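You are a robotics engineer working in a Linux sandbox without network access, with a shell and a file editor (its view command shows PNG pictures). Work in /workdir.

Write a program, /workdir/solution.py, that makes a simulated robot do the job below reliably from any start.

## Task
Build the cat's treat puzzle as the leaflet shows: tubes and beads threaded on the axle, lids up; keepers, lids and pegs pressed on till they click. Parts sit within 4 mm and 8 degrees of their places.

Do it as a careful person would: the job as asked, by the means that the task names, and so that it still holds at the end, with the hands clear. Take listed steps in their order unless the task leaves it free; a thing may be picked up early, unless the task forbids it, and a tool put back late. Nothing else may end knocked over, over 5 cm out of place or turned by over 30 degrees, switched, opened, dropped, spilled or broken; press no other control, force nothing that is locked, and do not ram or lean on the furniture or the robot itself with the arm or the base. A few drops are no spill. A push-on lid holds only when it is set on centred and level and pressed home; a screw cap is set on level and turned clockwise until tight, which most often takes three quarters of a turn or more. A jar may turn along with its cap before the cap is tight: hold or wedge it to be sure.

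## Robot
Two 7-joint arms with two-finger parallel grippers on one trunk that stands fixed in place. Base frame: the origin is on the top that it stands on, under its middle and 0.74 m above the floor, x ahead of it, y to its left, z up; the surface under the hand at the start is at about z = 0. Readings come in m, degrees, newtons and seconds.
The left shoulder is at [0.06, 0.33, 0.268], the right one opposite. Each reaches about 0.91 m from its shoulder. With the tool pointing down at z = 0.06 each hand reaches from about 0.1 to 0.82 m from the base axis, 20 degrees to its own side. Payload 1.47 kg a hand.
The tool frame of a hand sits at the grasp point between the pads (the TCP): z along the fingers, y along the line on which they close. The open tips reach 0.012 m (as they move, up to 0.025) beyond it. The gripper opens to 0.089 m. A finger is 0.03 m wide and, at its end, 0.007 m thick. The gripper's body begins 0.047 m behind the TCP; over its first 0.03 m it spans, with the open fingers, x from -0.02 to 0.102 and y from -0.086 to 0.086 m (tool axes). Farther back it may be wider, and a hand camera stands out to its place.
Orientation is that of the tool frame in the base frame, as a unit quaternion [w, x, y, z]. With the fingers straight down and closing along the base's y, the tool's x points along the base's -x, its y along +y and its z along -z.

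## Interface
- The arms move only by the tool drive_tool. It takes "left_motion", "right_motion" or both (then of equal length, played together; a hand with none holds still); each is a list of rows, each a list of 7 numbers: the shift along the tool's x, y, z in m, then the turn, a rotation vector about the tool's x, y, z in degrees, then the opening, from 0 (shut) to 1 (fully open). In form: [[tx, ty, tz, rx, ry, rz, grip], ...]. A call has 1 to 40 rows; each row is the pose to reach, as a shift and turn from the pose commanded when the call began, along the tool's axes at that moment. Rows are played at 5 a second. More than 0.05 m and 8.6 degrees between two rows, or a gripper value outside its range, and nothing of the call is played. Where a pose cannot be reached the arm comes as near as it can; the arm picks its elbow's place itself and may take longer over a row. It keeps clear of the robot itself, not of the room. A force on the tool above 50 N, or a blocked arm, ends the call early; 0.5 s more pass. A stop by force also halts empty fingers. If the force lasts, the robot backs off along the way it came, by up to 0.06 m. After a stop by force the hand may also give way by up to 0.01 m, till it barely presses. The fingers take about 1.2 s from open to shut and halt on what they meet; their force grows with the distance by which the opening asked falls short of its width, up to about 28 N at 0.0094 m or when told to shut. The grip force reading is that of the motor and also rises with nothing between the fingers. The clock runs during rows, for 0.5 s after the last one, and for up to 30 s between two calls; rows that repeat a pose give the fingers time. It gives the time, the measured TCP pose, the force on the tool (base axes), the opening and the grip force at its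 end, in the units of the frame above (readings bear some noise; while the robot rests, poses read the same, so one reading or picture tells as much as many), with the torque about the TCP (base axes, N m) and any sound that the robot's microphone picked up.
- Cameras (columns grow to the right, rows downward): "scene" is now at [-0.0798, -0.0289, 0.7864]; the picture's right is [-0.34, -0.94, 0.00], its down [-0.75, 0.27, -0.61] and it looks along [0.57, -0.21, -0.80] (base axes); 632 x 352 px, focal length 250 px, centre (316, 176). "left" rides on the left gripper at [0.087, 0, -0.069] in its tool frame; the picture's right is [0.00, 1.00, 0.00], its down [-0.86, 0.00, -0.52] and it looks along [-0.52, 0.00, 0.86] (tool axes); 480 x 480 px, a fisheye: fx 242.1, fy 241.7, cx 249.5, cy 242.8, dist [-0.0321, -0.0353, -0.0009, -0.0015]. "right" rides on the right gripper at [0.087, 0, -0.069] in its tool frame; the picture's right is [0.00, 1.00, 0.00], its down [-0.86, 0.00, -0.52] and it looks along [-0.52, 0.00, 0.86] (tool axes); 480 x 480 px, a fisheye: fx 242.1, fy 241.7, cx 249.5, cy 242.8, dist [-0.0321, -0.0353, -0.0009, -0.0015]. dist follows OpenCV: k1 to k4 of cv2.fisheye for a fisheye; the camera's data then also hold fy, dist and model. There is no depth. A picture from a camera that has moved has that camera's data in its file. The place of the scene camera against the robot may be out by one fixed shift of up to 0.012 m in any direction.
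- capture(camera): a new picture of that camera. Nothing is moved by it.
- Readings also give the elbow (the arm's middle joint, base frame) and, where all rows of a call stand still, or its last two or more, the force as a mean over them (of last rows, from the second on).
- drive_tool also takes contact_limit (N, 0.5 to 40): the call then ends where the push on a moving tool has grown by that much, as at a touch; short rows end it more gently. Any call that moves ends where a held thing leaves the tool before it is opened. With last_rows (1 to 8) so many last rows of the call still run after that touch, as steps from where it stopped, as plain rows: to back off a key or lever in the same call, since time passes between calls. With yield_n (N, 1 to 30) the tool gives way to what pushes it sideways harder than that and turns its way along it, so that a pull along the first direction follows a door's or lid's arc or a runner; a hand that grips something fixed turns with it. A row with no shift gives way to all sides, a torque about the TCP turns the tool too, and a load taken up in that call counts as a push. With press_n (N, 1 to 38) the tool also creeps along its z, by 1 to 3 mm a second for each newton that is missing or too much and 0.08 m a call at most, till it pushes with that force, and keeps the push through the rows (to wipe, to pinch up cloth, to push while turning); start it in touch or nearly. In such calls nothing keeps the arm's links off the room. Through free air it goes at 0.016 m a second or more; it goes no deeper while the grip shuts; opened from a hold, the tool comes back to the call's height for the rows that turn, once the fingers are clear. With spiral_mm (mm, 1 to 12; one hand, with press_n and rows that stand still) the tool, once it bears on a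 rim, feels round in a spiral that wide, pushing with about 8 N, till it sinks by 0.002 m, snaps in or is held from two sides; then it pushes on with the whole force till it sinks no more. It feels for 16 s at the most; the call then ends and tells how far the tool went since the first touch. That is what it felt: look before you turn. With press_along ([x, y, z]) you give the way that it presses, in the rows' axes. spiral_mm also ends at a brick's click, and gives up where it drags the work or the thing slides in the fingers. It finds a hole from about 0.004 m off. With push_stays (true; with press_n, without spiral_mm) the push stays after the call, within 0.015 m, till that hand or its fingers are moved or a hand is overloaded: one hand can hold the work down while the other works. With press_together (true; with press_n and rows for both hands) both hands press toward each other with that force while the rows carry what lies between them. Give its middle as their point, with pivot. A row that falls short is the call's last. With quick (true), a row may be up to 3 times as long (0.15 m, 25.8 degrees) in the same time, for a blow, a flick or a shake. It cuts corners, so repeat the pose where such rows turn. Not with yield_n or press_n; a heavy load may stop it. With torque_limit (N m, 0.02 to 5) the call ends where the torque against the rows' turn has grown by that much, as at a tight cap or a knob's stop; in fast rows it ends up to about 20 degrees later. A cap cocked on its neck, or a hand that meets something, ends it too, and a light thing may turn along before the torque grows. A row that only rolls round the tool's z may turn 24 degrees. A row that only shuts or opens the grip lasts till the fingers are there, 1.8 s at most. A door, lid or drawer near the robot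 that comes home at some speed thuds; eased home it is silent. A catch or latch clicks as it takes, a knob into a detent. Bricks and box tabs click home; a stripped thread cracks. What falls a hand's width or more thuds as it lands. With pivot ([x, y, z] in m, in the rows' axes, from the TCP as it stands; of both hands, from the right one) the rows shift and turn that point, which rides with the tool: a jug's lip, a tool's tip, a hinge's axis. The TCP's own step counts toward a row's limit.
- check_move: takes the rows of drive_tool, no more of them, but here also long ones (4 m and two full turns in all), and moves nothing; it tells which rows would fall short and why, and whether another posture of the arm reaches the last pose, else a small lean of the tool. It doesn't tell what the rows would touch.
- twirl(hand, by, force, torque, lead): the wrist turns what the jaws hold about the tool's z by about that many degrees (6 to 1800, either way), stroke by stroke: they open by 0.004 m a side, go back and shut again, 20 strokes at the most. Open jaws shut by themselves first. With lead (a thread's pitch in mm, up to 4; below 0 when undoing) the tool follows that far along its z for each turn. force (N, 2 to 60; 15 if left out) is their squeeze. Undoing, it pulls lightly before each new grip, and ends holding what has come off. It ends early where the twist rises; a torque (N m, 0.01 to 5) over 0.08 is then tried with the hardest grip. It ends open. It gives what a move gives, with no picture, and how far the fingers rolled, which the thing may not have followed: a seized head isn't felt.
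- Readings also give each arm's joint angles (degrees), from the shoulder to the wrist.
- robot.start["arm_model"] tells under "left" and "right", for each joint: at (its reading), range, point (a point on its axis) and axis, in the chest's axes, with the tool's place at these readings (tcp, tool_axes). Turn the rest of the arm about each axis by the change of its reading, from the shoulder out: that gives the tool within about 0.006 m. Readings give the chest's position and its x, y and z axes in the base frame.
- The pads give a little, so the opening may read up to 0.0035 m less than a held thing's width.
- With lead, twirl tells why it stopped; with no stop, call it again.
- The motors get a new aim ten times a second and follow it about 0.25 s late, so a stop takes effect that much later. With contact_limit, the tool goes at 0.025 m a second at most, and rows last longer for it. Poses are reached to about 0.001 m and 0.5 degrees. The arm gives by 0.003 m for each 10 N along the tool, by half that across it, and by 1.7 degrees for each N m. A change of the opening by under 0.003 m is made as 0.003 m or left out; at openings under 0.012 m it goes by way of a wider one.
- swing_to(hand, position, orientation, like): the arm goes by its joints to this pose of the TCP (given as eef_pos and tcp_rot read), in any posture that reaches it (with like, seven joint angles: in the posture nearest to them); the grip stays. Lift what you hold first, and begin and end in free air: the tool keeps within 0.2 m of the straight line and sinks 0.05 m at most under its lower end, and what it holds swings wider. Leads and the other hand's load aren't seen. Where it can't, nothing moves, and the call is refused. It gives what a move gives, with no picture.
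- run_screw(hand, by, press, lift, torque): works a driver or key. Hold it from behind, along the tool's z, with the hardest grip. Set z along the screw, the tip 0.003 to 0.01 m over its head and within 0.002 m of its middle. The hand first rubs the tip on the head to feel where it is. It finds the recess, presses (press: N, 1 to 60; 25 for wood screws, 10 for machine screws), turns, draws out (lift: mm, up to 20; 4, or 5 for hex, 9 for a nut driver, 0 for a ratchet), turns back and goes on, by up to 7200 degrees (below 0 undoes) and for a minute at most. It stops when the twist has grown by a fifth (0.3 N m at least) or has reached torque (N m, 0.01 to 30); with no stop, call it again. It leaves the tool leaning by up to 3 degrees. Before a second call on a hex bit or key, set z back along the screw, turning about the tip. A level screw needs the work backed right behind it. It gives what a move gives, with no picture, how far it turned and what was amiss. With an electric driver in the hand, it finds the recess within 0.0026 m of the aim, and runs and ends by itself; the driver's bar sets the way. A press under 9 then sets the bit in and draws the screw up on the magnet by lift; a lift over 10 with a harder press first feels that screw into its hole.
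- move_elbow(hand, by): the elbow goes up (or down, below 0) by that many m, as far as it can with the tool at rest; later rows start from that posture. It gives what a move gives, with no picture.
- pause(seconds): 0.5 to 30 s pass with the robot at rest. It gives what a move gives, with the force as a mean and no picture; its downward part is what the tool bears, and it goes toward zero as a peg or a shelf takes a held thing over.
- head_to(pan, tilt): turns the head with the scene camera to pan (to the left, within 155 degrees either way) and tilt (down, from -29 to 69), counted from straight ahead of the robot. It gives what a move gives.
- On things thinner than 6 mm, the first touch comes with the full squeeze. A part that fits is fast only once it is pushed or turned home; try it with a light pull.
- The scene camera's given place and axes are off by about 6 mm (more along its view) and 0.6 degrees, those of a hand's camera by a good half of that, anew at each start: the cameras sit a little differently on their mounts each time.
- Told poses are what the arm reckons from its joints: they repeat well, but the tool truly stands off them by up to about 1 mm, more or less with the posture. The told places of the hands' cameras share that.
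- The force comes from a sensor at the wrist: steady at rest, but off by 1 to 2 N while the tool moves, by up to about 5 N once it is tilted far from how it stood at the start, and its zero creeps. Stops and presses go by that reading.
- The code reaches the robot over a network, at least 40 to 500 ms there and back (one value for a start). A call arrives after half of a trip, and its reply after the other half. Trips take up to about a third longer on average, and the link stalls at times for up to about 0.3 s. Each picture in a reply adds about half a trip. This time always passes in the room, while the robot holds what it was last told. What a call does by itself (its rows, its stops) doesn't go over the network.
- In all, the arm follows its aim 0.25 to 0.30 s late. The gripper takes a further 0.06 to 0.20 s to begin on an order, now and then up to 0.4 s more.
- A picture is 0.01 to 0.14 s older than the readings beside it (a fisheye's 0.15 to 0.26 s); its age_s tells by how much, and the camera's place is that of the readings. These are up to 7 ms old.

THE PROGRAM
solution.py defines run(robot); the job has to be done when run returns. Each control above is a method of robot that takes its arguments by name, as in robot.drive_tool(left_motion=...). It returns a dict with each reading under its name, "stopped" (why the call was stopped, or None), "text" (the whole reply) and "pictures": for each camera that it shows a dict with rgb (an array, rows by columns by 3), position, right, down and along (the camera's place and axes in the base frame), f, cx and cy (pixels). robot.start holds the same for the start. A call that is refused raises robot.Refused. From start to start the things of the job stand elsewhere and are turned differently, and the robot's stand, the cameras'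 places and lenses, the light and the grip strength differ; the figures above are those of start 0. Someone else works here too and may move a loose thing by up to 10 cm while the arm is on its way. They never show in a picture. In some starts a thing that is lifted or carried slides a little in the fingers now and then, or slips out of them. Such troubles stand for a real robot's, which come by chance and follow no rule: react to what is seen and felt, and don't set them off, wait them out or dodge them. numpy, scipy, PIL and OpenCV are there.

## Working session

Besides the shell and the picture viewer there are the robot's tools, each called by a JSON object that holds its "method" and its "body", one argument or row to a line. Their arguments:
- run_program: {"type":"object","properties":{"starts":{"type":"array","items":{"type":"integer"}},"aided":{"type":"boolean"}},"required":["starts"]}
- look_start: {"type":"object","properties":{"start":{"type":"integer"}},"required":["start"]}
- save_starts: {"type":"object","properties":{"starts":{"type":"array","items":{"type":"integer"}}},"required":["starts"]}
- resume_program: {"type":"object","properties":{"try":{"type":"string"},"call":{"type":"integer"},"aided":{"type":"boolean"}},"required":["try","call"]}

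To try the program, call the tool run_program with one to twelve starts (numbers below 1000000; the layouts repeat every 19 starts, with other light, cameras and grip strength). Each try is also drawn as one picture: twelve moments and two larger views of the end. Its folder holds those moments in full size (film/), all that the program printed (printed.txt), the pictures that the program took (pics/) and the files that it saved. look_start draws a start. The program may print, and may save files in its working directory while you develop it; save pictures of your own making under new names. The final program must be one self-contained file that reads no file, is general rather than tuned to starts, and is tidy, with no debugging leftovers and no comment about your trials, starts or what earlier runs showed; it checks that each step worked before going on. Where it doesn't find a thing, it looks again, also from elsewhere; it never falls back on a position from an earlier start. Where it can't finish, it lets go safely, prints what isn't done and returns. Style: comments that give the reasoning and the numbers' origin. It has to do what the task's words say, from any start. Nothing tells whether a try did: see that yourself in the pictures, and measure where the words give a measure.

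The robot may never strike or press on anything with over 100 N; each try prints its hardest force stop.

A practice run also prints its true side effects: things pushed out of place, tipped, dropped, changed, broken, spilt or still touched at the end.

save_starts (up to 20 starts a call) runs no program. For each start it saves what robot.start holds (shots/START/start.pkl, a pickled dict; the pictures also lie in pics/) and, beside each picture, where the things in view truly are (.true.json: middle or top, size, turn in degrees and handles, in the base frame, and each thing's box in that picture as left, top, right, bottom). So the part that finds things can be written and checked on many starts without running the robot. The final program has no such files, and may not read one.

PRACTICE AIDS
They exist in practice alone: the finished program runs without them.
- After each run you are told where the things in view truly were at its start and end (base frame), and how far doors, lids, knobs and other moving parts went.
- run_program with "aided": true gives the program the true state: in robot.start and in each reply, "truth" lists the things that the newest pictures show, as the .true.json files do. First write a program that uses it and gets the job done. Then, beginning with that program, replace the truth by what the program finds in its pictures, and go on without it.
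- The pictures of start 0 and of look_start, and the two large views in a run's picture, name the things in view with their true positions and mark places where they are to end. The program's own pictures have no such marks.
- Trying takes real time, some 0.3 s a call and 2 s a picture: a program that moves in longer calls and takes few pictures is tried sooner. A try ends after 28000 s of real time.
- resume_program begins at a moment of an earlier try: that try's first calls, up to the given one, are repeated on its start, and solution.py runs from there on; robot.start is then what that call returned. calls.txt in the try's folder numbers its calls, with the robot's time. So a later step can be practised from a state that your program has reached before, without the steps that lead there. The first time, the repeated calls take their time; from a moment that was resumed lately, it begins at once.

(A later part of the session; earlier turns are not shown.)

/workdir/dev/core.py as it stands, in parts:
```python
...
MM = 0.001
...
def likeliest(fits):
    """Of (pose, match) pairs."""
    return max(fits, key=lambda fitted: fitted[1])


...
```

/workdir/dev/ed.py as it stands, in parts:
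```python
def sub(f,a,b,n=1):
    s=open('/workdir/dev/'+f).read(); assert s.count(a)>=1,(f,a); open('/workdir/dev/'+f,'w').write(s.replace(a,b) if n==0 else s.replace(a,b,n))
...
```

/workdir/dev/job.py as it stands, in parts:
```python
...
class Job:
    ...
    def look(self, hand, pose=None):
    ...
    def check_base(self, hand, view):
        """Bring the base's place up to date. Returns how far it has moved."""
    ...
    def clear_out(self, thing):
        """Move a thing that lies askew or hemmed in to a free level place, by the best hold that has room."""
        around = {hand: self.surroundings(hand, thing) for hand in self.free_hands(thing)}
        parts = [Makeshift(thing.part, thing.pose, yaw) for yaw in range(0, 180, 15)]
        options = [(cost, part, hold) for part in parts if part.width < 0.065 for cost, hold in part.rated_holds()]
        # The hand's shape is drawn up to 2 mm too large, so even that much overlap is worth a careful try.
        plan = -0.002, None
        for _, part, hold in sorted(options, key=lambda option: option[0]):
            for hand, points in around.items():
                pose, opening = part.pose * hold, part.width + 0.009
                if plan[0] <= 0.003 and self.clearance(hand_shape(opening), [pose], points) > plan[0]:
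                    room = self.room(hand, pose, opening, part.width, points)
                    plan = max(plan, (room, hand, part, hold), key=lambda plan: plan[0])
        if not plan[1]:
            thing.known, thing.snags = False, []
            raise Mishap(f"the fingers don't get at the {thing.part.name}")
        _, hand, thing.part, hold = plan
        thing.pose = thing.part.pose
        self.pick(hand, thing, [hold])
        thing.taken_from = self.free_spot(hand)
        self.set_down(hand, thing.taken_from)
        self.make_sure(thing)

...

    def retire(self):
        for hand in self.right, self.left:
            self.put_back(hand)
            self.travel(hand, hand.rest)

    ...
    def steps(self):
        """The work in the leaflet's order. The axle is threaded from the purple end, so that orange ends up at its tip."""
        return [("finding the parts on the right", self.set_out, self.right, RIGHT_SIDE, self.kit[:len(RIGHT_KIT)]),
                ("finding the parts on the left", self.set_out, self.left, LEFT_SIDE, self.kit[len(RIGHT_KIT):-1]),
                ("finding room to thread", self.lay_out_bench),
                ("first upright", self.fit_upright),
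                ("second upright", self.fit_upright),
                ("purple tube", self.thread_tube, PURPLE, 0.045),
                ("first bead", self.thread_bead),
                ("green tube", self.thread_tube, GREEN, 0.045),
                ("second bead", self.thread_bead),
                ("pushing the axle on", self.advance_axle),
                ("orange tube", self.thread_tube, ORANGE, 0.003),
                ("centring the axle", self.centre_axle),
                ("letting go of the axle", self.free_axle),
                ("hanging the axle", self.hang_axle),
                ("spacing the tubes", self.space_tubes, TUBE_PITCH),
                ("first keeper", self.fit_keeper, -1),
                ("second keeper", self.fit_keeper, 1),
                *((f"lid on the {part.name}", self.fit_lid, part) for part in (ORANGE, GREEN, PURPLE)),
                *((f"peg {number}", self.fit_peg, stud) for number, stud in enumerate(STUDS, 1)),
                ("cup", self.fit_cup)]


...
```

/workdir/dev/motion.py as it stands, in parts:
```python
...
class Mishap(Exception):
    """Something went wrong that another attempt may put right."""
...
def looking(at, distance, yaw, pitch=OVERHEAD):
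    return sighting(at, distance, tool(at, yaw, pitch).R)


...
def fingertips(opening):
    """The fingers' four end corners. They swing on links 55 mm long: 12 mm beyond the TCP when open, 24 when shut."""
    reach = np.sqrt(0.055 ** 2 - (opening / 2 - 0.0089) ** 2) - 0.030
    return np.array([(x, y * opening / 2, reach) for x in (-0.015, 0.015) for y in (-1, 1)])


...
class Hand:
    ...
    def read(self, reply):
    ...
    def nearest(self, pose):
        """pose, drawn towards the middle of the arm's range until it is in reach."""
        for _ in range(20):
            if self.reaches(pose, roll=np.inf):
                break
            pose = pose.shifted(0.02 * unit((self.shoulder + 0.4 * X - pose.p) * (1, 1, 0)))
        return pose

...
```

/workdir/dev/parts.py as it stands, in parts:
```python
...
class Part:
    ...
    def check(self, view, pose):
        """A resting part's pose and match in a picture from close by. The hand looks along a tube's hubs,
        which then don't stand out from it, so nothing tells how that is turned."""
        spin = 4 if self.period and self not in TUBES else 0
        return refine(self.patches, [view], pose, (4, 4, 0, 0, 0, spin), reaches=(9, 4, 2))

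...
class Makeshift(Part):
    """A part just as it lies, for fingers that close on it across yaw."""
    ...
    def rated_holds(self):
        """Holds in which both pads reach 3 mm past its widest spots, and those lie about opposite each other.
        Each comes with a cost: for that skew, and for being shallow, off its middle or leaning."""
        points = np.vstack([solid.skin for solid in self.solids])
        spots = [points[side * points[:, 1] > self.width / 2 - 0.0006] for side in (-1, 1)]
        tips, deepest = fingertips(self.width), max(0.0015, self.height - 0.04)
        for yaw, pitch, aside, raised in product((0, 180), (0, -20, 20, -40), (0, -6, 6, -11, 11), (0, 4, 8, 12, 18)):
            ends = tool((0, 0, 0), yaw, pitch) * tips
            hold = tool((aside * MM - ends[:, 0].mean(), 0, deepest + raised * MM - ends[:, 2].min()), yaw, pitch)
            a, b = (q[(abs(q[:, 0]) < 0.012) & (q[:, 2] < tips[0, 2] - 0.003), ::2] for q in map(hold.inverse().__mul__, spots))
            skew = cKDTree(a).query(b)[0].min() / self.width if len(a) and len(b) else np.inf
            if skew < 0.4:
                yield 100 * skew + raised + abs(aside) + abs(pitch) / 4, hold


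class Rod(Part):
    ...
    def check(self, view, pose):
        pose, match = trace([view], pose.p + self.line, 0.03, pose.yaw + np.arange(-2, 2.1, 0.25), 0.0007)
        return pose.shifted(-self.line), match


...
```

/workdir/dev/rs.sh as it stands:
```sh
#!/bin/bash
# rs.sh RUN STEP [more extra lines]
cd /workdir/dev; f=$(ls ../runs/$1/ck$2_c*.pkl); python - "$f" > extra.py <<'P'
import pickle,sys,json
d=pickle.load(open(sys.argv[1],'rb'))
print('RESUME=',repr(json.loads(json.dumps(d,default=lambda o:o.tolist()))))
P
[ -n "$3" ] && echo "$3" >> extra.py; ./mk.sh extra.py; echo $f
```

```bash
cd /workdir/dev; cat core.py
```

```text
from functools import cached_property
from itertools import compress, product

import cv2
import numpy as np
from scipy.spatial import ConvexHull, cKDTree
from scipy.spatial.transform import Rotation

MM = 0.001
X, Y, Z = np.eye(3)


# ---------------------------------------------------------------- geometry

def turn(axis, degrees):
    return Rotation.from_rotvec(np.asarray(axis) * np.radians(degrees)).as_matrix()


def nearest_rotation(m):
    u, _, v = np.linalg.svd(m)
    return u @ v


def wrap(degrees, period=360.0):
    return (degrees + period / 2) % period - period / 2


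def unit(v):
    return v / np.linalg.norm(v, axis=-1, keepdims=True)


def thinned(points, spacing):
    cells = (points / spacing).round() @ (1, 1e3, 1e6)
    return points[np.sort(np.unique(cells, return_index=True)[1])]


class Relief:
    """Height of the highest of some points within 20 mm of each place, in cells of 5 mm round the robot."""

    def __init__(self, points, floor):
        heights = np.full((560, 560), floor, np.float32)
        np.maximum.at(heights, self.cells(points), points[:, 2])
        self.heights = cv2.dilate(heights, cv2.getStructuringElement(cv2.MORPH_ELLIPSE, (9, 9)))

    @staticmethod
    def cells(points):
        return tuple((points[..., k] / 0.005 + 280.5).astype(int) for k in (0, 1))

    def depth(self, points):
        return self.heights[self.cells(points)] - points[..., 2]


def cheapest_lanes(costs):
    """The lane to take at each station (row of costs), starting and ending in the middle one. Swerving costs extra."""
    lanes = np.arange(costs.shape[1])
    middle = len(lanes) // 2
    total, sources = np.where(lanes == middle, 0, np.inf), []
    for row in costs[1:]:
        options = total[:, None] + row * (1 + 0.15 * (lanes - lanes[:, None]) ** 2)
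        sources.append(options.argmin(0))
        total = options.min(0)
    way = [middle]
    for source in sources[::-1]:
        way.append(source[way[-1]])
    return np.array(way[::-1]) - middle, total[middle]


class Pose:
    """A rigid placement. a * b composes two; a * points places points."""

    def __init__(self, p=(0, 0, 0), R=np.eye(3)):
        self.p, self.R = np.array(p, float), np.array(R, float)

    def __mul__(self, other):
        if isinstance(other, Pose):
            return Pose(self.p + self.R @ other.p, self.R @ other.R)
        return np.asarray(other, float) @ self.R.T + self.p

    def inverse(self):
        return Pose(-self.R.T @ self.p, self.R.T)

    def shifted(self, by):
        return Pose(self.p + by, self.R)

    def nudged(self, six):
        """Shifted and turned (rotation vector, radians) in its own axes."""
        return self * Pose(six[:3], Rotation.from_rotvec(six[3:]).as_matrix())

    @property
    def yaw(self):
        return np.degrees(np.arctan2(self.R[1, 0], self.R[0, 0]))

    @property
    def tilt(self):
        return np.degrees(np.arccos(np.clip(self.R[2, 2], -1, 1)))


def standing(p, yaw=0.0):
    return Pose(p, turn(Z, yaw))


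class Solid:
    """A convex piece of a part, from its corner points in mm."""

    def __init__(self, corners):
        self.corners = np.array(corners, float) * MM
        hull = ConvexHull(self.corners)
        self.faces, self.triangles = hull.equations, hull.simplices
        self.planes = np.unique(self.faces.round(7), axis=0)
        edges = [(i, j, *np.delete(hull.simplices[i], k))
                 for i, beside in enumerate(hull.neighbors) for k, j in enumerate(beside)
                 if i < j and self.faces[i, :3] @ self.faces[j, :3] < 0.99999]
        self.edges = np.array(edges)

    @cached_property
    def skin(self):
        """Points on it, some 6 mm apart. Those on its corners and edges come first, so that thinning keeps them."""
        points = [self.corners]
        for a, b in self.corners[self.edges[:, 2:]]:
            points.append(np.linspace(a, b, int(np.linalg.norm(b - a) / 0.006) + 2))
        for a, b, c in self.corners[self.triangles]:
            count = int(np.linalg.norm([b - a, c - b, a - c], axis=1).max() / 0.006) + 1
            i, j = np.triu_indices(count + 1)
            points.append(a + np.outer(j / count, b - a) + np.outer(i / count, c - b))
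        return thinned(np.vstack(points), 0.003)

    def moved(self, pose):
        return Solid(pose * self.corners / MM)

    def rim(self, eye, spacing):
        """Points on the outline as seen from eye, and the way out of it at each."""
        facing = self.faces[:, :3] @ eye + self.faces[:, 3] > 0
        edges = self.edges[facing[self.edges[:, 0]] != facing[self.edges[:, 1]]]
        a, b = self.corners[edges[:, 2]], self.corners[edges[:, 3]]
        out = unit(np.cross(a - eye, b - a))
        out *= np.sign(((a - self.corners.mean(0)) * out).sum(1))[:, None]
        length = np.linalg.norm(b - a, axis=1)
        end = np.cumsum(length)
        at = np.arange(spacing / 2, length.sum(), spacing)
        i = np.searchsorted(end, at)
        return b[i] + (a - b)[i] * ((end[i] - at) / length[i])[:, None], out[i]

    def blocks(self, eye, points, reach=np.inf):
        """Which lines of sight from eye through points meet the solid (reach 1: before the point)."""
        height = self.planes[:, :3] @ eye + self.planes[:, 3]
        rate = (points - eye) @ self.planes[:, :3].T + 1e-12
        t = -height / rate
        enter = np.where(rate < 0, t, 0).max(1, initial=0)
        leave = np.where(rate > 0, t, reach).min(1, initial=reach)
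        return enter < leave

    def distance(self, points):
        """How far the points lie outside the solid, at least; below 0 inside it."""
        return (points @ self.planes[:, :3].T + self.planes[:, 3]).max(-1)


def box(x, y, z):
    return Solid([(a, b, c) for a in x for b in y for c in z])


def lathe(profile, axis=2, at=(0, 0, 0)):
    """A round solid from (place along the axis, radius) pairs."""
    a = np.radians(np.arange(0, 360, 10))
    rings = np.vstack([np.c_[r * np.cos(a), r * np.sin(a), np.full(len(a), h)] for h, r in profile])
    return Solid(np.roll(rings, axis - 2, axis=1) + at)


def slab(x, y, profile):
    """A plate with rounded corners, centred at plus and minus x and y, from (height, radius) pairs."""
    a = np.radians(np.linspace(0, 90, 10))
    return Solid([(i * (x + r * c), j * (y + r * s), h)
                  for c, s in zip(np.cos(a), np.sin(a)) for i in (-1, 1) for j in (-1, 1) for h, r in profile])


# ---------------------------------------------------------------- pictures

TCP_FROM_CAMERA = np.array([0, 0.039, 0.104])


def colour_balance(rgb):
    """Gains that take a hand camera's cast and brightness out of its pictures, from one of the whole work.
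    The foot of it shows the hand's white body, which the wood's glow tints a little warm."""
    body = np.median(rgb[452:472, 200:280], (0, 1))
    return (1.03, 1, 0.96) / body * body[1] * 126 / rgb[100:380, 100:380, 1].mean()


class View:
    """A hand camera's fisheye picture. The camera is placed by the TCP's reading, from which its told place
    strays by a millimetre or two with the posture; mount corrects for how it sits on the hand."""

    def __init__(self, picture, hand, mount, balance):
        self.rgb = (picture["rgb"] * balance).astype(np.float32)
        axes = nearest_rotation(np.array([picture["right"], picture["down"], picture["along"]]).T)
        self.hand, self.told = hand, Pose(hand.p - axes @ TCP_FROM_CAMERA, axes)
        self.focal = np.array([picture["f"], picture["fy"]])
        self.centre = np.array([picture["cx"], picture["cy"]])
        self.lens = np.r_[picture["dist"][::-1], 1.0]
        self.mount = mount
        self.screens = []

    @property
    def eye(self):
        return self.told.nudged(self.mount)

    def project(self, points, eye=None):
        q = (eye or self.eye).inverse() * points
        side = np.hypot(q[..., 0], q[..., 1]) + 1e-12
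        angle = np.minimum(np.arctan2(side, q[..., 2]), 1.4)
        return q[..., :2] * (angle * np.polyval(self.lens, angle ** 2) / side)[..., None] * self.focal + self.centre

    def rays(self, pixels):
        q = (np.asarray(pixels, float) - self.centre) / self.focal
        bent = np.hypot(q[..., 0], q[..., 1]) + 1e-12
        angle = bent
        for _ in range(10):
            angle = bent / np.polyval(self.lens, np.minimum(angle, 1.4) ** 2)
        return np.concatenate([q * (np.sin(angle) / bent)[..., None], np.cos(angle)[..., None]], -1) @ self.eye.R.T

    def at_height(self, pixels, z):
        rays, eye = self.rays(pixels), self.eye.p
        return eye + rays * ((z - eye[2]) / np.minimum(rays[..., 2], -1e-3))[..., None]

    def sample(self, pixels):
        p = pixels.astype(np.float32).reshape(len(pixels), -1, 2)
        return cv2.remap(self.rgb, p[..., 0], p[..., 1], cv2.INTER_LINEAR).reshape(*pixels.shape[:-1], 3)

    def shows(self, points, patch):
        """Which points lie inside the picture's circle, and not behind the hand or a part of another kind."""
        eye = self.eye
        pixels = self.project(points, eye)
        shown = (np.linalg.norm(pixels - self.centre, axis=1) < 232) & (abs(pixels - 239.5) < 235).all(1)
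        for solids, pose, patches in self.screens:
            back = pose.inverse()
            for solid in () if patch in patches else solids:
                shown &= ~solid.blocks(back * eye.p, back * points, 1.0)
        return shown


def hsv(rgb):
    h = cv2.cvtColor(rgb.reshape(-1, 1, 3) / np.float32(255), cv2.COLOR_RGB2HSV).reshape(rgb.shape)
    return h[..., 0], h[..., 1], h[..., 2]


def ramp(x, low, high):
    return np.clip((x - low) / (high - low), 0, 1)


def tint(hue, spread, pale, deep):
    """A soft test for a colour: hue within spread degrees, saturation from pale (0) to deep (1), not black."""
    def test(rgb):
        h, s, v = hsv(rgb)
        return ramp(abs(wrap(h - hue)), spread + 5, spread - 5) * ramp(s, pale, deep) * ramp(v, 0.05, 0.11)
    return test


def whiteness(rgb):
    """Rises by 1 from the grey mat to white plastic, which is about 1.7 times as bright in any light."""
    return np.log(np.maximum(rgb.min(-1), 50)) / np.log(1.7)


def magenta(rgb):
    """Red and blue against green, which neither the light's colour nor the wood's glow changes:
    about 0 for wood and mat, 0.3 for the pink cup, 0.5 to 1.2 for the purple tube."""
    r, g, b = np.moveaxis(rgb + 5, -1, 0)
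    return np.log(r * b / g ** 2)


def pinkness(rgb):
    return ramp(magenta(rgb), -0.15, 0.45)


def purpleness(rgb):
    """The red beads are as high in magenta, but have no more blue than green."""
    return ramp(magenta(rgb), 0.1, 0.65) * ramp(rgb[..., 2] / (rgb[..., 1] + 5), 0.8, 1.1)


def blueness(rgb):
    """Rises by 1 from the mat to a keeper, and as much from wood to a keeper's side that is black with shade."""
    r, g, b = np.moveaxis(np.log(rgb + 8), -1, 0)
    return np.maximum(b - g - 2 * np.maximum(r - g - 0.2, 0), -0.3) / 0.45


def orangeness(rgb):
    """Orange plastic has the hue of the wooden top, but is deeper and brighter: twice as much of both together."""
    h, s, v = hsv(rgb)
    return ramp(abs(wrap(h - 25)), 20, 10) * np.log(np.maximum(s * s * v / 0.08, 1)) / 0.8


def tealness(rgb):
    """0 for wood, mat and white, 1 to 2 for the base's top, a third of that for its sides."""
    return np.maximum(rgb[..., 1] - rgb[..., 0], 0) / 60


def darkness(rgb):
    return -np.log(np.maximum(rgb.max(-1), 15))


def greyness(rgb):
    """Rises by about 1 from the wooden top to steel, whatever the colour of the light."""
    return np.log((rgb[..., 2] + 10) / (rgb[..., 0] + 10)) / 0.6


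class Patch:
    """Solids that stand out in a picture by a colour. Their outline is trusted only above the height lit
    and where the solids in covers don't hide it."""

    def __init__(self, solids, colour, lit=-np.inf, covers=()):
        self.solids, self.colour, self.lit, self.covers = solids, colour, lit * MM, covers
        self.corners = np.vstack([solid.corners for solid in solids])
        self.middle = (self.corners.min(0) + self.corners.max(0)) / 2

    def outline(self, view, pose):
        """Points of the outline in the part's frame, their pixels and the outward normals there."""
        eye = pose.inverse() * view.eye.p
        spacing = 2.5 * np.linalg.norm(eye - self.middle) / view.focal[0]
        points, outs = [], []
        for solid in self.solids:
            p, out = solid.rim(eye, spacing)
            free = p[:, 2] > self.lit
            for other in self.solids:
                if other is not solid:
                    free &= ~other.blocks(eye, p + out * spacing * 0.4)
            for other in self.covers:
                free &= ~other.blocks(eye, p, 1.0)
            points.append(p[free])
            outs.append(out[free])
        points, outs = np.vstack(points), np.vstack(outs)
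        shown = view.shows(pose * points, self)
        points, outs = points[shown], outs[shown]
        pixels = view.project(pose * points)
        along = view.project(pose * (points + 1e-4 * unit(np.cross(points - eye, outs)))) - pixels
        normals = unit(along[:, ::-1] * (1, -1))
        normals *= np.sign(((view.project(pose * (points + 1e-4 * outs)) - pixels) * normals).sum(1))[:, None]
        return points, pixels, normals

    def edges(self, view, pose, reach):
        """Where the picture shows the outline, searched reach pixels to either side of the model's."""
        points, pixels, normals = self.outline(view, pose)
        if not len(points):
            return points, pixels, normals, 0
        steps = np.arange(-reach - 4, reach + 4.1, 0.5)
        line = pixels[:, None] + normals[:, None] * steps[:, None]
        aside = normals[:, None, ::-1] * (0.8, -0.8)
        strip = (view.sample(line - aside) + view.sample(line) + view.sample(line + aside)) / 3
        window = np.lib.stride_tricks.sliding_window_view
        own = window(self.colour(strip), 17, axis=1)
        colours = window(strip, 17, axis=1)
        change = np.linalg.norm(colours[..., 5:8].mean(-1) - colours[..., 9:12].mean(-1), axis=-1)
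        drop = own[..., 3:7].mean(-1) - own[..., 10:14].mean(-1)
        merit = drop * np.sqrt(change) * (1 - 0.4 * (steps[8:-8] / reach) ** 2)
        rows, best = np.arange(len(points)), merit.argmax(1)
        # Blur mixes the colours of both sides; the edge lies where the mix is even.
        profile = colours[rows, best]
        inner, outer = profile[..., 3:6].mean(-1), profile[..., 11:14].mean(-1)
        span = inner - outer
        share = ((profile[..., 5:12] - outer[..., None]) * span[..., None]).sum(1) / ((span ** 2).sum(1)[:, None] + 1)
        offset = steps[8:-8][best] + 0.5 * np.clip(share, -0.2, 1.2).sum(1) - 1.75
        seen = (drop[rows, best] > 0.3) & (np.linalg.norm(span, axis=1) > 12)
        return points[seen], (pixels + normals * offset[:, None])[seen], normals[seen], len(points)


def fit(arrange, count, reaches):
    """Lay outlines on the pictures' edges. arrange(u) gives (patch, view, pose) triples for count unknowns,
    each scaled so that 1 is a likely error. Returns u and the share of the outlines that then lies on edges."""
    u = np.zeros(count)
    for reach in reaches:
        found = [patch.edges(view, pose, reach) for patch, view, pose in arrange(u)]

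        def misses(u):
            return np.concatenate([((view.project(pose * points) - pixels) * normals).sum(1)
                                   for (_, view, pose), (points, pixels, normals, _) in zip(arrange(u), found)])
        for _ in range(4):
            miss = misses(u)
            rates = np.array([misses(u + 1e-3 * e) - miss for e in np.eye(count)]) / 1e-3
            weighted = rates / (1 + (4 * miss / reach) ** 2)
            # Errors of 0.3 px that run alike along an edge: all points together count as some 30.
            doubt = 0.3 ** 2 * max(len(miss) / 30, 1)
            u = u - np.linalg.solve(weighted @ rates.T + doubt * np.eye(count), weighted @ miss + doubt * u)
    return u, (abs(misses(u)) < 1).sum() / max(sum(edges[3] for edges in found), 12)


def likeliest(fits):
    """Of (pose, match) pairs."""
    return max(fits, key=lambda fitted: fitted[1])


def refine(patches, views, pose, slack, frame=None, reaches=(7, 3, 2)):
    """The pose that fits best and how well. slack: likely errors in mm and degrees along and about
    the axes of frame, by default the room's axes at the part's middle."""
    frame = frame or Pose(pose * patches[0].middle)
    ways = np.diag(np.r_[np.multiply(slack[:3], MM), np.radians(slack[3:])])[np.flatnonzero(slack)]
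    within = frame.inverse() * pose

    def placed(u):
        return frame.nudged(u @ ways) * within

    def arrange(u):
        there = placed(u)
        return [(patch, view, there) for view in views for patch in patches]
    u, match = fit(arrange, len(ways), reaches)
    return placed(u), match


def search(patch, views, around, radius, shapes, count):
    """The count likeliest places within radius of around. shapes are poses at x = y = 0 to be tried.
    A place is likely where the part's colour fills its level cuts and stops outside them on all four sides."""
    size = np.linalg.norm(np.ptp(patch.corners, axis=0))
    cell = np.clip(size / 50, 0.0015, 0.003)

    def grid(half, z):
        line = np.arange(-round(half / cell), round(half / cell) + 1) * cell
        return np.stack(np.broadcast_arrays(line[:, None], line, z), -1)
    middle = np.r_[around[:2], 0]
    places = grid(radius + size / 2, 0) + middle
    layers, best, choice = {}, np.full(places.shape[:2], -np.inf), np.zeros(places.shape[:2], int)
    for k, shape in enumerate(shapes):
        heights = (shape * np.maximum(patch.corners, (-1, -1, patch.lit)))[:, 2]
        contrasts = []
        for z in np.unique((heights.min() + np.ptp(heights) * np.array([0.2, 0.5, 0.8])).round(3)):
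            if z not in layers:
                layers[z] = np.min([patch.colour(view.sample(view.project(places + z * Z))) for view in views], 0)
            cut = grid(size / 2 + 3 * cell, z)
            inside = np.any([solid.distance(shape.inverse() * cut) < 0 for solid in patch.solids], 0).astype(np.uint8)
            if inside.any():
                beside = cv2.dilate(inside, np.ones((5, 5))) > inside
                level = cut[..., :2] @ turn(Z, shape.yaw)[:2, :2]
                a, b = np.moveaxis(level / (abs(level[inside > 0]).max(0) + cell), -1, 0)
                sides = [beside & side for side in (a >= abs(b), -a >= abs(b), b > abs(a), -b > abs(a))]
                contrasts.append([cv2.filter2D(layers[z], -1, inside / inside.sum() - side / max(side.sum(), 1))
                                  for side in sides])
        score = 1 - np.exp(-3 * np.mean(contrasts, 0)).mean(0)
        choice[score > best] = k
        best = np.maximum(best, score)
    peaks = (best == cv2.dilate(best, np.ones((9, 9)))) & (best > 0.1) & (np.linalg.norm(places - middle, axis=-1) < radius)
    order = np.argsort(-best[peaks])[:count]
    return [shapes[k].shifted(p) for k, p in zip(choice[peaks][order], places[peaks][order])]


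def trace(views, around, radius, yaws, cell):
    """The axle by its highlight, a bright line 235 mm long at the height of around.
    Returns its pose and how well the line shows (about 1 for the axle, up to 0.6 for other bright edges)."""
    length, flank = int(0.235 / cell) | 1, round(0.0075 / cell)
    # The near end is to be gripped, so that the line stops there counts as well.
    weights = np.r_[-np.ones(flank), np.ones(length), np.zeros(flank)] / length
    reach, half = round(radius / cell), len(weights) // 2
    along, across = (np.arange(-reach - more, reach + more + 1) * cell for more in (half, flank))
    level = np.stack(np.broadcast_arrays(along, across[:, None], 0.0), -1)
    best = None, -np.inf
    for yaw in yaws:
        places = standing(around, yaw) * level
        ridges = []
        for view in views:
            bright = cv2.blur(whiteness(view.sample(view.project(places))), (3, int(0.004 / cell) | 1))
            ridges.append(bright[flank:-flank] - np.maximum(bright[2 * flank:], bright[:-2 * flank]))
        # The cap keeps the brightest stretch from outvoting the dimmer ends. What one view alone shows counts a quarter.
        ridges = np.tanh(np.maximum(ridges, 0) / 0.35)
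        score = cv2.filter2D(0.75 * ridges.min(0) + 0.25 * ridges.max(0), -1, weights[None])[:, half:-half]
        i, j = np.unravel_index(score.argmax(), score.shape)
        if score[i, j] > best[1]:
            best = standing(places[i + flank, j + half], yaw), score[i, j]
    return best
```

```bash
cd /workdir/dev; cat drop.py; echo ----; cat t53.py; echo ----; cat vis.py | head -70; ./lg 042_start43 0 2000 'truth|!!|STEP|STOP' 40 150
```

```text
def _trial_goal(j,kind,rng):
    b=j.base.pose
    if kind is LID: return (j.train.seat.shifted((j.tube_places[list(TUBES)[rng.integers(3)]],0,0.0814)),90,(0,))
    if kind is KEEPER: return (standing(SOCKET*(rng.choice([-1,1]),1,0)+0.1363*Z),90,None)
    if kind is PEG: return (standing(STUDS[rng.integers(4)],-90),0,None)
    if kind is CUP: return (standing(RING,-90),0,None)
    if kind is UPRIGHT: return (standing(SOCKET*(rng.choice([-1,1]),1,1),-90),0,None)
    if kind is BEAD: return (b.inverse()*j.bench*Pose((-0.05,0,0.03)),j.bench.yaw-180,None)
    return (b.inverse()*j.bench*Pose((-0.05,0,0)),j.bench.yaw,(0,-15,-30,-40))
def _drop(j,hand,thing,seat,rng):
    goal=j.holding(hand,j.base.pose*seat).shifted((0.056 if thing.part is UPRIGHT else 0.037)*Z)
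    way=j.route(hand,goal)+[goal]; k=rng.integers(2,len(way)); u=rng.random()
    last=Pose(way[k-1].p*(1-u)+way[k].p*u,way[k].R)
    hand.follow(way[:k]+[last],step=0.012)
    log('DROP',_nm(thing.part),thing.pose.p*1000,'base frame',(j.base.pose.inverse()*thing.pose.p)*1000)
    w=thing.part.width; hand.load=None; thing.known=False; hand.grip(w+0.004); hand.grip(0)
def hook(j):
    global print
    rng=np.random.default_rng(SEED+int(j.base.pose.p[0]*1e4)); say=print; print=lambda *a:log('!!',*a); res=[]; dead=[]
    for k,kind in enumerate(KINDS):
        L=[t for t in j.loose(kind) if t not in dead]
        if not L: continue
        thing=L[rng.integers(len(L))]; seat,towards,pitches=_trial_goal(j,kind,rng); hand=j.left if kind in TUBES else j.right
        def take(): j.take(hand,thing,towards,pitches)
        def drop(): take(); _drop(j,hand,thing,seat,rng)
        def recover(): take(); j.set_down(hand,j.free_spot(hand) if rng.random()<0.3 or kind in(UPRIGHT,LID) else standing(thing.home.p,thing.home.yaw if kind.period else hand.load.pose.yaw)); thing.known=kind is not BEAD
        log('TRIAL',k,kind.name); ok=_attempt(j,drop); c=_S['calls']; ok=ok and _attempt(j,recover)
        log('RESULT',k,kind.name,ok,_S['calls']-c); res.append(f"{kind.name}:{_S['calls']-c if ok else 'FAIL'}")
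        if not ok:
            dead.append(thing); _attempt(j,j.retire)
    say(*res); print=say
----
import os,sys,glob,pickle,time
os.makedirs('/tmp/fk',exist_ok=True); os.chdir('/tmp/fk')
exec(open('/workdir/solution.py').read())
run_=sys.argv[1]; n=int(run_.split('start')[1])
class R: start=pickle.load(open(f'/workdir/shots/{n%19}/start.pkl','rb'))
ims=[]
def case(step,side,pick,goalf):
    d=pickle.load(open(glob.glob(f'/workdir/runs/{run_}/ck{step:02d}_*')[0],'rb')); R.start.update(d['start'])
    j=Job(R); _restore(j,d); h=getattr(j,side); o=j.other(h)
    o.pose=o.load.pose*o.in_hand.inverse() if o.load else o.rest
    t,holds=pick(j); _,hold,h.opening=j.grasp(h,t,holds); h.opening=0; h.width=t.part.width
    h.pose=t.pose*hold; h.load=t; h.in_hand=hold.inverse()
    goal=j.holding(h,goalf(j,t)); t0=time.time(); S=j.route(h,goal); dt=time.time()-t0
    foot=[(s*h.in_hand*t.part.skin)[:,2].min() for s in S]
    rows=sum(len(h.path(a,b,0.03)) for a,b in zip([h.pose]+S,S)); J=np.array([h.elbow_up(s)[0] for s in S])
    _bi.print(t.part.name,f'{dt:.2f}s rows {rows} head {heading(h.pose):.0f} minJ6 {J[:,5].min():.0f} dJ {abs(np.diff(J,axis=0)).max():.0f}',' '.join(f'{f*100:.0f}' for f in foot))
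    rel=Relief(j.clutter(h,t),PLATE_TOP).heights[280+10:280+170,280-150:280+90]
    im=cv2.resize(cv2.applyColorMap((rel*1200).clip(0,255).astype(np.uint8),cv2.COLORMAP_BONE),None,fx=2,fy=2,interpolation=0)
    for s,f in zip(S,foot):
        p=(s*h.in_hand).p; c=(int((p[1]/0.005+150)*2),int((p[0]/0.005-10)*2)); cv2.circle(im,c,3,(0,int(max(0,255-f*1600)),255),-1)
        w=s*np.array([0,0,-0.1]); cv2.line(im,c,(int((w[1]/0.005+150)*2),int((w[0]/0.005-10)*2)),(0,200,0),1)
    im=im[::-1,::-1].copy(); cv2.putText(im,t.part.name,(5,18),0,0.5,(0,255,255),1); ims.append(im)
def H(part,tow,p=None,i=0): return lambda j:(j.loose(part)[i],j.loose(part)[i].holds(tow,p))
def bead(j,t):
    tip=j.axle_tip(); b,l=BORES[t.part]; return standing(tip*(-0.028,0,0),tip.yaw)*b.inverse()
case(6,'right',lambda j:(j.kit[0],[UPRIGHT.hold(0,0)]),lambda j,t:(j.base.pose*standing(SOCKET,-90)).shifted(0.056*Z))
case(8,'left',H(PURPLE,100),lambda j,t:(j.bench*Pose((-0.05,0,0.04))))
case(9,'right',H(BEAD,-80),bead); case(11,'right',H(BEAD,-80),bead)
case(16,'right',lambda j:(j.train,j.train.holds(100)),lambda j,t:j.base.pose*Pose(SOCKET[1]*Y+(AXLE_HEIGHT+0.054)*Z-HUB))
case(19,'right',H(KEEPER,90),lambda j,t:j.base.pose*standing(SOCKET*(1,1,0)+0.173*Z))
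case(20,'right',H(LID,90,(0,)),lambda j,t:j.base.pose*j.train.seat.shifted((-0.076,0,0.118)))
case(26,'right',H(PEG,0),lambda j,t:j.base.pose*standing(STUDS[3]+0.04*Z,-90))
case(27,'right',H(CUP,0),lambda j,t:j.base.pose*standing(RING+0.037*Z,-90))
cv2.imwrite('/workdir/v/a.png',np.vstack([np.hstack(ims[i:i+3]) for i in (0,3,6)]))
----
import pickle,time,glob,json
exec(open('/workdir/dev/core.py').read()); exec(open('/workdir/dev/parts.py').read()); exec(open('/workdir/dev/motion.py').read())
np.set_printoptions(precision=4,suppress=True,linewidth=170)
def load(p,cal=None):
    d=pickle.load(open(p,'rb')); v=View(d['pic'],Pose(d['state']['p'],d['state']['R']),np.zeros(6) if cal is None else cal,d.get('balance',np.ones(3))); v.state=d.get('state'); v.truth=d.get('truth'); v.d=d
    if v.state: v.hand=Pose(v.state['p'],v.state['R']); v.screens=[(hand_shape(v.state["w"]),v.hand,[OPEN_FINGERS])]
    return v
def plane(s,o,ex,ey,w,h,res):
    a,b=np.meshgrid(np.arange(-w/2,w/2,res),np.arange(-h/2,h/2,res))
    uv=s.project(np.array(o)+a[...,None]*np.array(ex)+b[...,None]*np.array(ey)).astype(np.float32)
    return cv2.remap(s.rgb,uv[...,0],uv[...,1],cv2.INTER_CUBIC).clip(0,255).astype(np.uint8)
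def grid(im,w,h,res,step=0.005):
    im=im[:,:,::-1].copy(); o=im.copy()
    for k in range(-int(w/2/step),int(w/2/step)+1):
        x=int(round((k*step+w/2)/res)); cv2.line(o,(x,0),(x,im.shape[0]),(255,255,0) if k else (0,0,255),1)
        if k%2==0:
            for q in(im,o): cv2.putText(q,str(int(round(k*step*1000))),(x+2,12),0,0.4,(0,0,255),1)
    for k in range(-int(h/2/step),int(h/2/step)+1):
        y=int(round((k*step+h/2)/res)); cv2.line(o,(0,y),(im.shape[1],y),(255,255,0) if k else (0,0,255),1)
        if k%2==0:
            for q in(im,o): cv2.putText(q,str(int(round(k*step*1000))),(2,y-2),0,0.4,(0,0,255),1)
    return cv2.addWeighted(im,0.7,o,0.3,0)
def tile(ims,cols,out=None):
    H=max(i.shape[0] for i in ims); W=max(i.shape[1] for i in ims)
    ims=[cv2.copyMakeBorder(i,0,H-i.shape[0],0,W-i.shape[1],0) for i in ims]
    while len(ims)%cols: ims.append(ims[0]*0)
    im=np.vstack([np.hstack(ims[i:i+cols]) for i in range(0,len(ims),cols)])
    if out: cv2.imwrite(out,im)
    return im
def overlay(v,items,size=600,edges=3,margin=12,label='',full=False):
    px=np.vstack([p.outline(v,q)[1] for p,q in items]+[np.zeros((0,2))])
    if len(px)==0 or full: px=np.array([[0,0],[479,479]]); margin=0
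    lo,hi=px.min(0)-margin,px.max(0)+margin; c=(lo+hi)/2; s=size/max(hi-lo)
    M=np.array([[s,0,size/2-s*c[0]],[0,s,size/2-s*c[1]]])
    im=cv2.warpAffine(v.rgb,M,(size,size),flags=cv2.INTER_CUBIC).clip(0,255).astype(np.uint8)[:,:,::-1].copy()
    T=lambda u:tuple(np.round((u*s+M[:,2])*8).astype(int))
    for p,q in items:
        for u in p.outline(v,q)[1]: cv2.circle(im,T(u),10,(255,0,255),-1,cv2.LINE_AA,3)
        if edges:
            for u in p.edges(v,q,edges)[1]: cv2.circle(im,T(u),8,(0,255,0),-1,cv2.LINE_AA,3)
    cv2.putText(im,label,(5,18),0,0.5,(0,255,255),2)
    return im
def views(run,label=None,side=None):
    out=[]
    for p in sorted(glob.glob(f'/workdir/runs/{run}/v*.pkl')):
        d=pickle.load(open(p,'rb'))
        if (label is None or d['label'].startswith(label)) and side in (None,d['side']):
            v=load(p,d['mount'].copy()); v.n=int(p[-7:-4]); v.label=d['label']; out.append(v)
    return out
def true(v,name): return [standing([*t['centre'][:2],t['foot_top_z'][0]],t['yaw']) for t in v.truth if name in t['name']]

def tp(t):
    n=t['name']
    if n=='axle': return standing(t['centre']-AXLE.line,wrap(t['yaw'],180))
    return standing([*t['centre'][:2],t['foot_top_z'][0]],t['yaw']-(90 if n=='upright' else 0))
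KEY={'upright':'upright','keeper':'axle keeper','lid':'tube lid','peg':'maze peg','bead':'spacer bead','cup':'paw cup','axle':'axle','base':'cat puzzle base','green tube':'green treat tube','orange tube':'orange treat tube','purple tube':'purple treat tube'}
def err(truth,part,pose):
    T=[tp(t) for t in truth if t['name']==KEY[part.name]]
    if not T: return None
    t=min(T,key=lambda t:np.linalg.norm(t.p-pose.p))
    return np.r_[(pose.p-t.p)*1000,wrap(pose.yaw-t.yaw,180) if part.period else 0].round(1)
def recal(run,side='right'):
    V=views(run,None,side); C=[v for v in V if v.label=='calibrate'][-5:]
    base=Pose(*C[-1].d['things'][0][1:3]); mount=np.zeros(6)
    for v in V: v.mount=mount
    def arrange(u):
        mount[:]=u[:6]*np.repeat([0.004,0.007],3)
        pose=base.nudged(np.r_[u[6:9]*(0.01,0.01,0.001),0,0,u[9]*0.05])
        return [(BASE.patches[0],v,pose) for v in C]+[(OPEN_FINGERS,v,v.hand) for v in C]
    arrange(fit(arrange,10,(14,8,4,2))[0]); return V
c0 STEP 16 hang_axle
c6 truth cat puzzle base [0.565, -0.232, 0.021] yaw 107.0 tilt 0
c6 truth upright [0.55, -0.356, 0.079] yaw 107.0 tilt 0
c6 truth upright [0.483, -0.136, 0.079] yaw -73.0 tilt 0
c6 truth axle [0.323, 0.258, 0.063] yaw -79.0 tilt 4
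c6 truth orange treat tube [0.337, 0.184, 0.044] yaw 101.0 tilt 0
c6 truth green treat tube [0.322, 0.259, 0.044] yaw 101.0 tilt 0
c6 truth purple treat tube [0.308, 0.333, 0.044] yaw 101.0 tilt 0
c6 truth spacer bead [0.33, 0.222, 0.062] yaw -55.0 tilt 90
c6 truth spacer bead [0.316, 0.296, 0.062] yaw 11.0 tilt 90
c6 truth paw cup [0.637, -0.497, 0.025] yaw 92.0 tilt 0
c6 truth axle keeper [0.45, -0.573, 0.016] yaw 92.0 tilt 0
c6 truth axle keeper [0.53, -0.57, 0.016] yaw 92.0 tilt 0
c6 truth tube lid [0.662, 0.214, 0.015] yaw 88.0 tilt 0
c6 truth tube lid [0.562, 0.217, 0.015] yaw 88.0 tilt 0
c6 truth tube lid [0.462, 0.22, 0.015] yaw 88.0 tilt 0
c6 truth maze peg [0.438, -0.518, 0.03] yaw 92.0 tilt 0
c6 fit check threaded axle d [0.5 0.3 0. ] [0. 0. 0.3] m 0.79 vs truth [-0.3 -0. -0. -0.2]
c10 STOP row 17 (right hand): touch mu None drive<follow<carry<travel<carry_over<hang_axle
c12 truth axle [0.546, 0.014, 0.072] yaw -75.0 tilt 5
c12 truth orange treat tube [0.565, -0.056, 0.049] yaw 105.0 tilt 4
c12 truth green treat tube [0.546, 0.015, 0.052] yaw 105.0 tilt 1
c12 truth purple treat tube [0.524, 0.098, 0.054] yaw 105.0 tilt 2
c12 truth spacer bead [0.556, -0.021, 0.07] yaw -104.0 tilt 92
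c12 truth spacer bead [0.536, 0.052, 0.073] yaw 10.0 tilt 92
c12 truth tube lid [0.473, 0.22, 0.015] yaw 95.0 tilt 0
c12 !! hang_axle: the threaded axle has slid in the fingers
c15 STOP row 20 (right hand): touch mu None drive<touch<set_down<put_back
c22 truth axle [0.323, 0.262, 0.063] yaw -75.0 tilt 4
c22 truth orange treat tube [0.342, 0.19, 0.044] yaw 105.0 tilt 0
c22 truth green treat tube [0.323, 0.262, 0.044] yaw 105.0 tilt 0
c22 truth purple treat tube [0.301, 0.345, 0.044] yaw 105.0 tilt 0
c22 truth spacer bead [0.333, 0.226, 0.062] yaw -82.0 tilt 90
c22 truth spacer bead [0.313, 0.299, 0.062] yaw 15.0 tilt 90
c56 truth axle [0.323, 0.261, 0.063] yaw -75.0 tilt 7
c56 truth purple treat tube [0.303, 0.334, 0.044] yaw 105.0 tilt 0
c69 fit check threaded axle d [-0.7 0. 0. ] [0. 0. 0.2] m 0.80 vs truth [-1.1 -0.7 0. 0.4]
c75 truth axle [0.518, -0.246, 0.222] yaw -73.0 tilt 4
c75 truth orange treat tube [0.54, -0.317, 0.201] yaw 107.0 tilt 0
c75 truth green treat tube [0.518, -0.245, 0.203] yaw 107.0 tilt 0
... 31 more
```

```bash
cd /workdir/dev; ./lg 038_start42 0 400 'truth upr|!!|STEP|STOP|pick|identified|HEARD' 45 150; ls ../runs/038_start42 | head -30; cat t45.py; cat t51.py
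```

```text
c0 STEP 1 swing
c1 STEP 2 swing
c2 STEP 3 set_out right
c46 STEP 4 set_out left
c79 STEP 5 lay_out_bench
c82 STEP 6 fit_upright
c87 pick right upright w 16 room 34.4 heading -2 lean 0 tips z 83.0 snags 0 [0. 0. 100.]
c90 pic 23 r pick<take_by<fit_upright
c92 touch close_on<pick<take_by< short -0.1 [526. -636.4 107.9] F [0.1 -0.1 -0.2]
c96 truth upright [0.525, -0.636, 0.102] yaw -92.0 tilt 0
c99 truth upright [0.533, -0.103, 0.132] yaw -104.0 tilt 0
c101 STOP row 19 (right hand): touch mu None drive<touch<lower<fit_upright
c105 truth upright [0.533, -0.103, 0.079] yaw -103.0 tilt 0
c105 STEP 7 fit_upright
c110 pick right upright w 16 room 57.0 heading -2 lean 0 tips z 83.0 snags 0 [0. 0. 100.]
c113 pic 28 r pick<take_by<fit_upright
c115 touch close_on<pick<take_by< short 0.1 [445.3 -634.8 108.1] F [0. 0. -0.2]
c119 truth upright [0.445, -0.634, 0.102] yaw 89.0 tilt 0
c120 STOP row 14 (right hand): the held thing left the tool; the comm None drive<follow<carry<travel<carry_over<lower<fit_upright
c120 !! fit_upright: the upright slipped out of the fingers
c124 truth upright [0.572, -0.407, 0.015] yaw 76.0 tilt 90
c127 identified upright#2 [574.5 -404.9 7.2] -13 tilt 20
c135 identified upright#1 [568.7 -425. 7.8] -14 tilt 68
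c135 !! fit_upright: the fingers don't get at the upright
c142 identified upright#2 [573.3 -407.2 8. ] 167 tilt 0
c150 identified upright#1 [569. -424.9 8. ] -13 tilt 68
c150 !! fit_upright: the fingers don't get at the upright
c157 identified upright#1 [569.1 -425.4 8.6] 167 tilt 67
c165 identified upright#1 [568.9 -425.1 7.9] -14 tilt 68
c165 !! fit_upright: the fingers don't get at the upright
c172 identified upright#2 [573.3 -407.3 8. ] 167 tilt 0
c180 identified upright#1 [568.9 -425. 7.9] 167 tilt 68
c180 !! fit_upright: the fingers don't get at the upright
c187 identified upright#1 [569. -425.3 8.2] -13 tilt 67
c195 identified upright#1 [568.9 -425.2 8. ] -13 tilt 68
c195 !! fit_upright: the fingers don't get at the upright
c202 identified upright#2 [573.2 -407.2 8. ] -13 tilt 0
c210 identified upright#1 [568.8 -425. 8.2] 167 tilt 68
c210 !! fit_upright: the fingers don't get at the upright
c217 identified upright#2 [573.4 -407.1 8. ] -13 tilt 0
c225 identified upright#1 [568.9 -424.8 7.8] -13 tilt 68
c225 !! fit_upright: the fingers don't get at the upright
c232 identified upright#1 [569.1 -425.3 8.2] 167 tilt 67
c240 identified upright#1 [569. -425.1 7.9] 167 tilt 68
c240 !! fit_upright: the fingers don't get at the upright
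... 6 more
calls.txt
ck01_c0.pkl
ck02_c1.pkl
ck03_c2.pkl
ck04_c46.pkl
ck05_c79.pkl
ck06_c82.pkl
ck07_c105.pkl
ck08_c258.pkl
film
film.png
log.txt
pics
printed.txt
solution.py
v001.pkl
v002.pkl
v003.pkl
v004.pkl
v005.pkl
v006.pkl
v007.pkl
v008.pkl
v009.pkl
v010.pkl
v011.pkl
v012.pkl
v013.pkl
v014.pkl
v015.pkl
exec(open('vis.py').read())
import sys
ims=[]
for a in sys.argv[1:]:
    run,n,name=a.split(':'); part=[p for k,p in PARTS.items() if k.startswith(name)][0]
    if '_' not in run: run='018_start'+run
    v=[v for v in views(run) if v.n==int(n)][0]; screens(v)
    T=[tp(t) for t in v.truth if t['name']==KEY[part.name]]
    q=min(T,key=lambda q:np.linalg.norm((q.p-v.eye.p)[:2]))
    q,m=part.check(v,q)
    ims.append(overlay(v,[(p,q) for p in part.patches],size=440,label=f'{run[-2:]} {v.n} {v.label[:10]} {m:.2f}'))
tile(ims,4,'/workdir/v/a.png')
exec(open('vis.py').read())
import sys
run=sys.argv[1]; ns=[int(a) for a in sys.argv[2:]]
V={v.n:v for v in views(run)}
ims=[]
for n in ns:
    im=V[n].rgb.astype(np.uint8)[:,:,::-1].copy(); cv2.putText(im,f'{n} {V[n].label[:30]}',(5,18),0,0.5,(0,255,255),2); ims.append(im)
tile(ims,min(len(ims),3 if len(ims) in(5,6) else 4),'/workdir/v/a.png')
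```

```bash
cd /workdir/dev; ./lg 038_start42 120 137 'pic' 10; python t51.py 038_start42 30 31 32 33
```

```text
c124 pic 30 r overlook<sweep<track_down<find_again<stand_up<fit_upright
c127 pic 31 r overlook<sweep<track_down<find_again<stand_up<fit_upright
c131 pic 32 r overlook<examine<track_down<find_again<stand_up<fit_upright
c135 pic 33 r overlook<examine<track_down<find_again<stand_up<fit_upright
```

View /workdir/v/a.png

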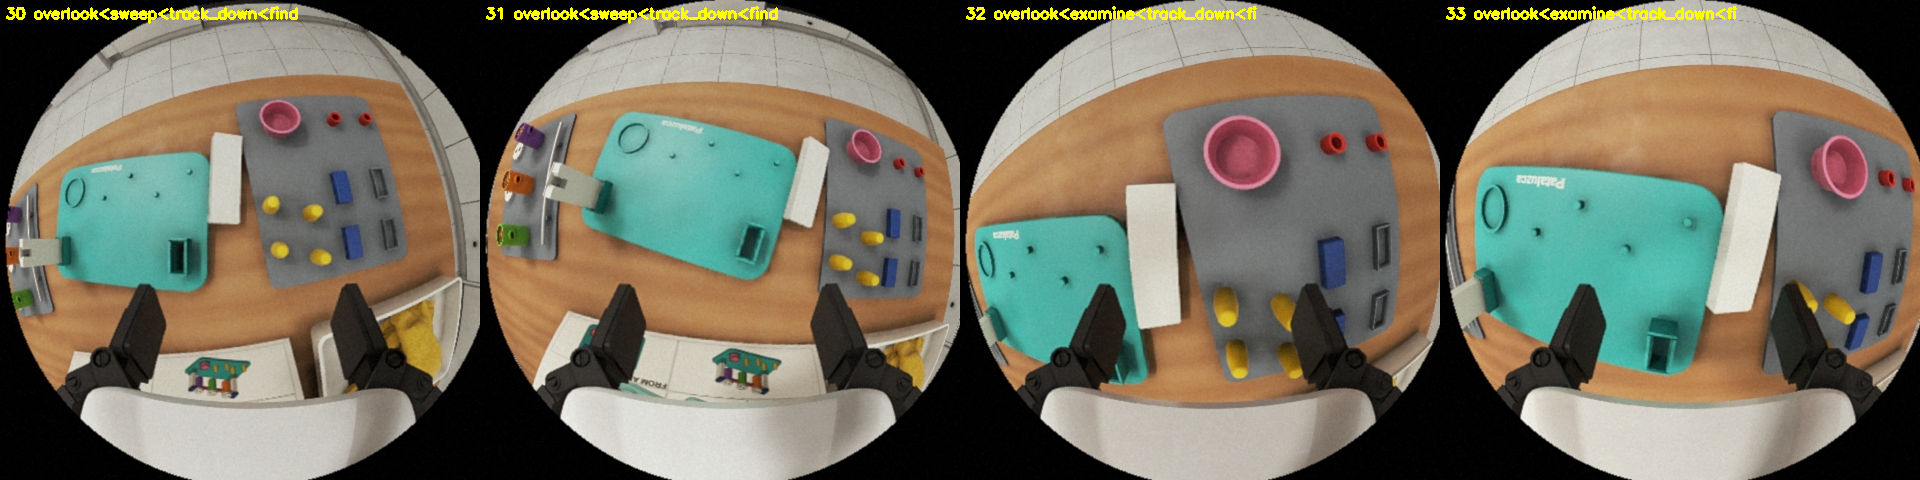

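```bash
cd /workdir/dev; mkdir -p bak042; cp core.py parts.py motion.py job.py dbg.py bak042/; cat ed.py; python - <<'E'
exec(open('ed.py').read())
sub('parts.py','''        tips, deepest = fingertips(self.width), max(0.0015, self.height - 0.04)
        for yaw, pitch, aside, raised in product((0, 180), (0, -20, 20, -40), (0, -6, 6, -11, 11), (0, 4, 8, 12, 18)):''',
'''        tips, deepest = fingertips(self.width), max(0.0015, self.height - 0.04)
        reach = max(points[:, 0].max() / MM - 10, 11)
        asides = np.linspace(-reach, reach, 2 * round(reach / 7) + 1)
        for yaw, pitch, aside, raised in product((0, 180), (0, -20, 20, -40), asides, (0, 4, 8, 12, 18)):''')
sub('job.py','''Makeshift(thing.part, thing.pose, yaw) for yaw in range(0, 180, 15)]''','''Makeshift(thing.part, thing.pose, thing.pose.yaw + by) for by in range(0, 180, 15)]''')
sub('job.py','''    def retire(self):''','''    def inspect(self):
        """A last look at the whole puzzle, from before either end of the axle."""
        hand, base = self.right, self.base.pose
        views = [self.look(hand, hand.nearest(looking(base * (x, 0, 0.05), 0.25, base.yaw - 90))) for x in (0.07, -0.07)]
        self.check_base(hand, views[1])
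        for thing in filter(lambda thing: thing.seat, self.kit):
            pose, match = likeliest(thing.part.check(view, thing.pose) for view in views)
            if match < 0.3 or np.linalg.norm(pose.p - thing.pose.p) > 0.005:
                raise Mishap(f"the {thing.part.name} doesn't show in its place")

    def retire(self):''')
sub('job.py','''                ("cup", self.fit_cup)]''','''                ("cup", self.fit_cup),
                ("finding all parts in their places at the end", self.inspect)]''')
E
./rs.sh 038_start42 07 "STOP_AT=8"
```

```text
def sub(f,a,b,n=1):
    s=open('/workdir/dev/'+f).read(); assert s.count(a)>=1,(f,a); open('/workdir/dev/'+f,'w').write(s.replace(a,b) if n==0 else s.replace(a,b,n))
def between(f,a,b,new):
    s=open('/workdir/dev/'+f).read(); i=s.index(a); j=s.index(b,i); open('/workdir/dev/'+f,'w').write(s[:i]+new+s[j:])
2043 ../solution.py
../runs/038_start42/ck07_c105.pkl
```

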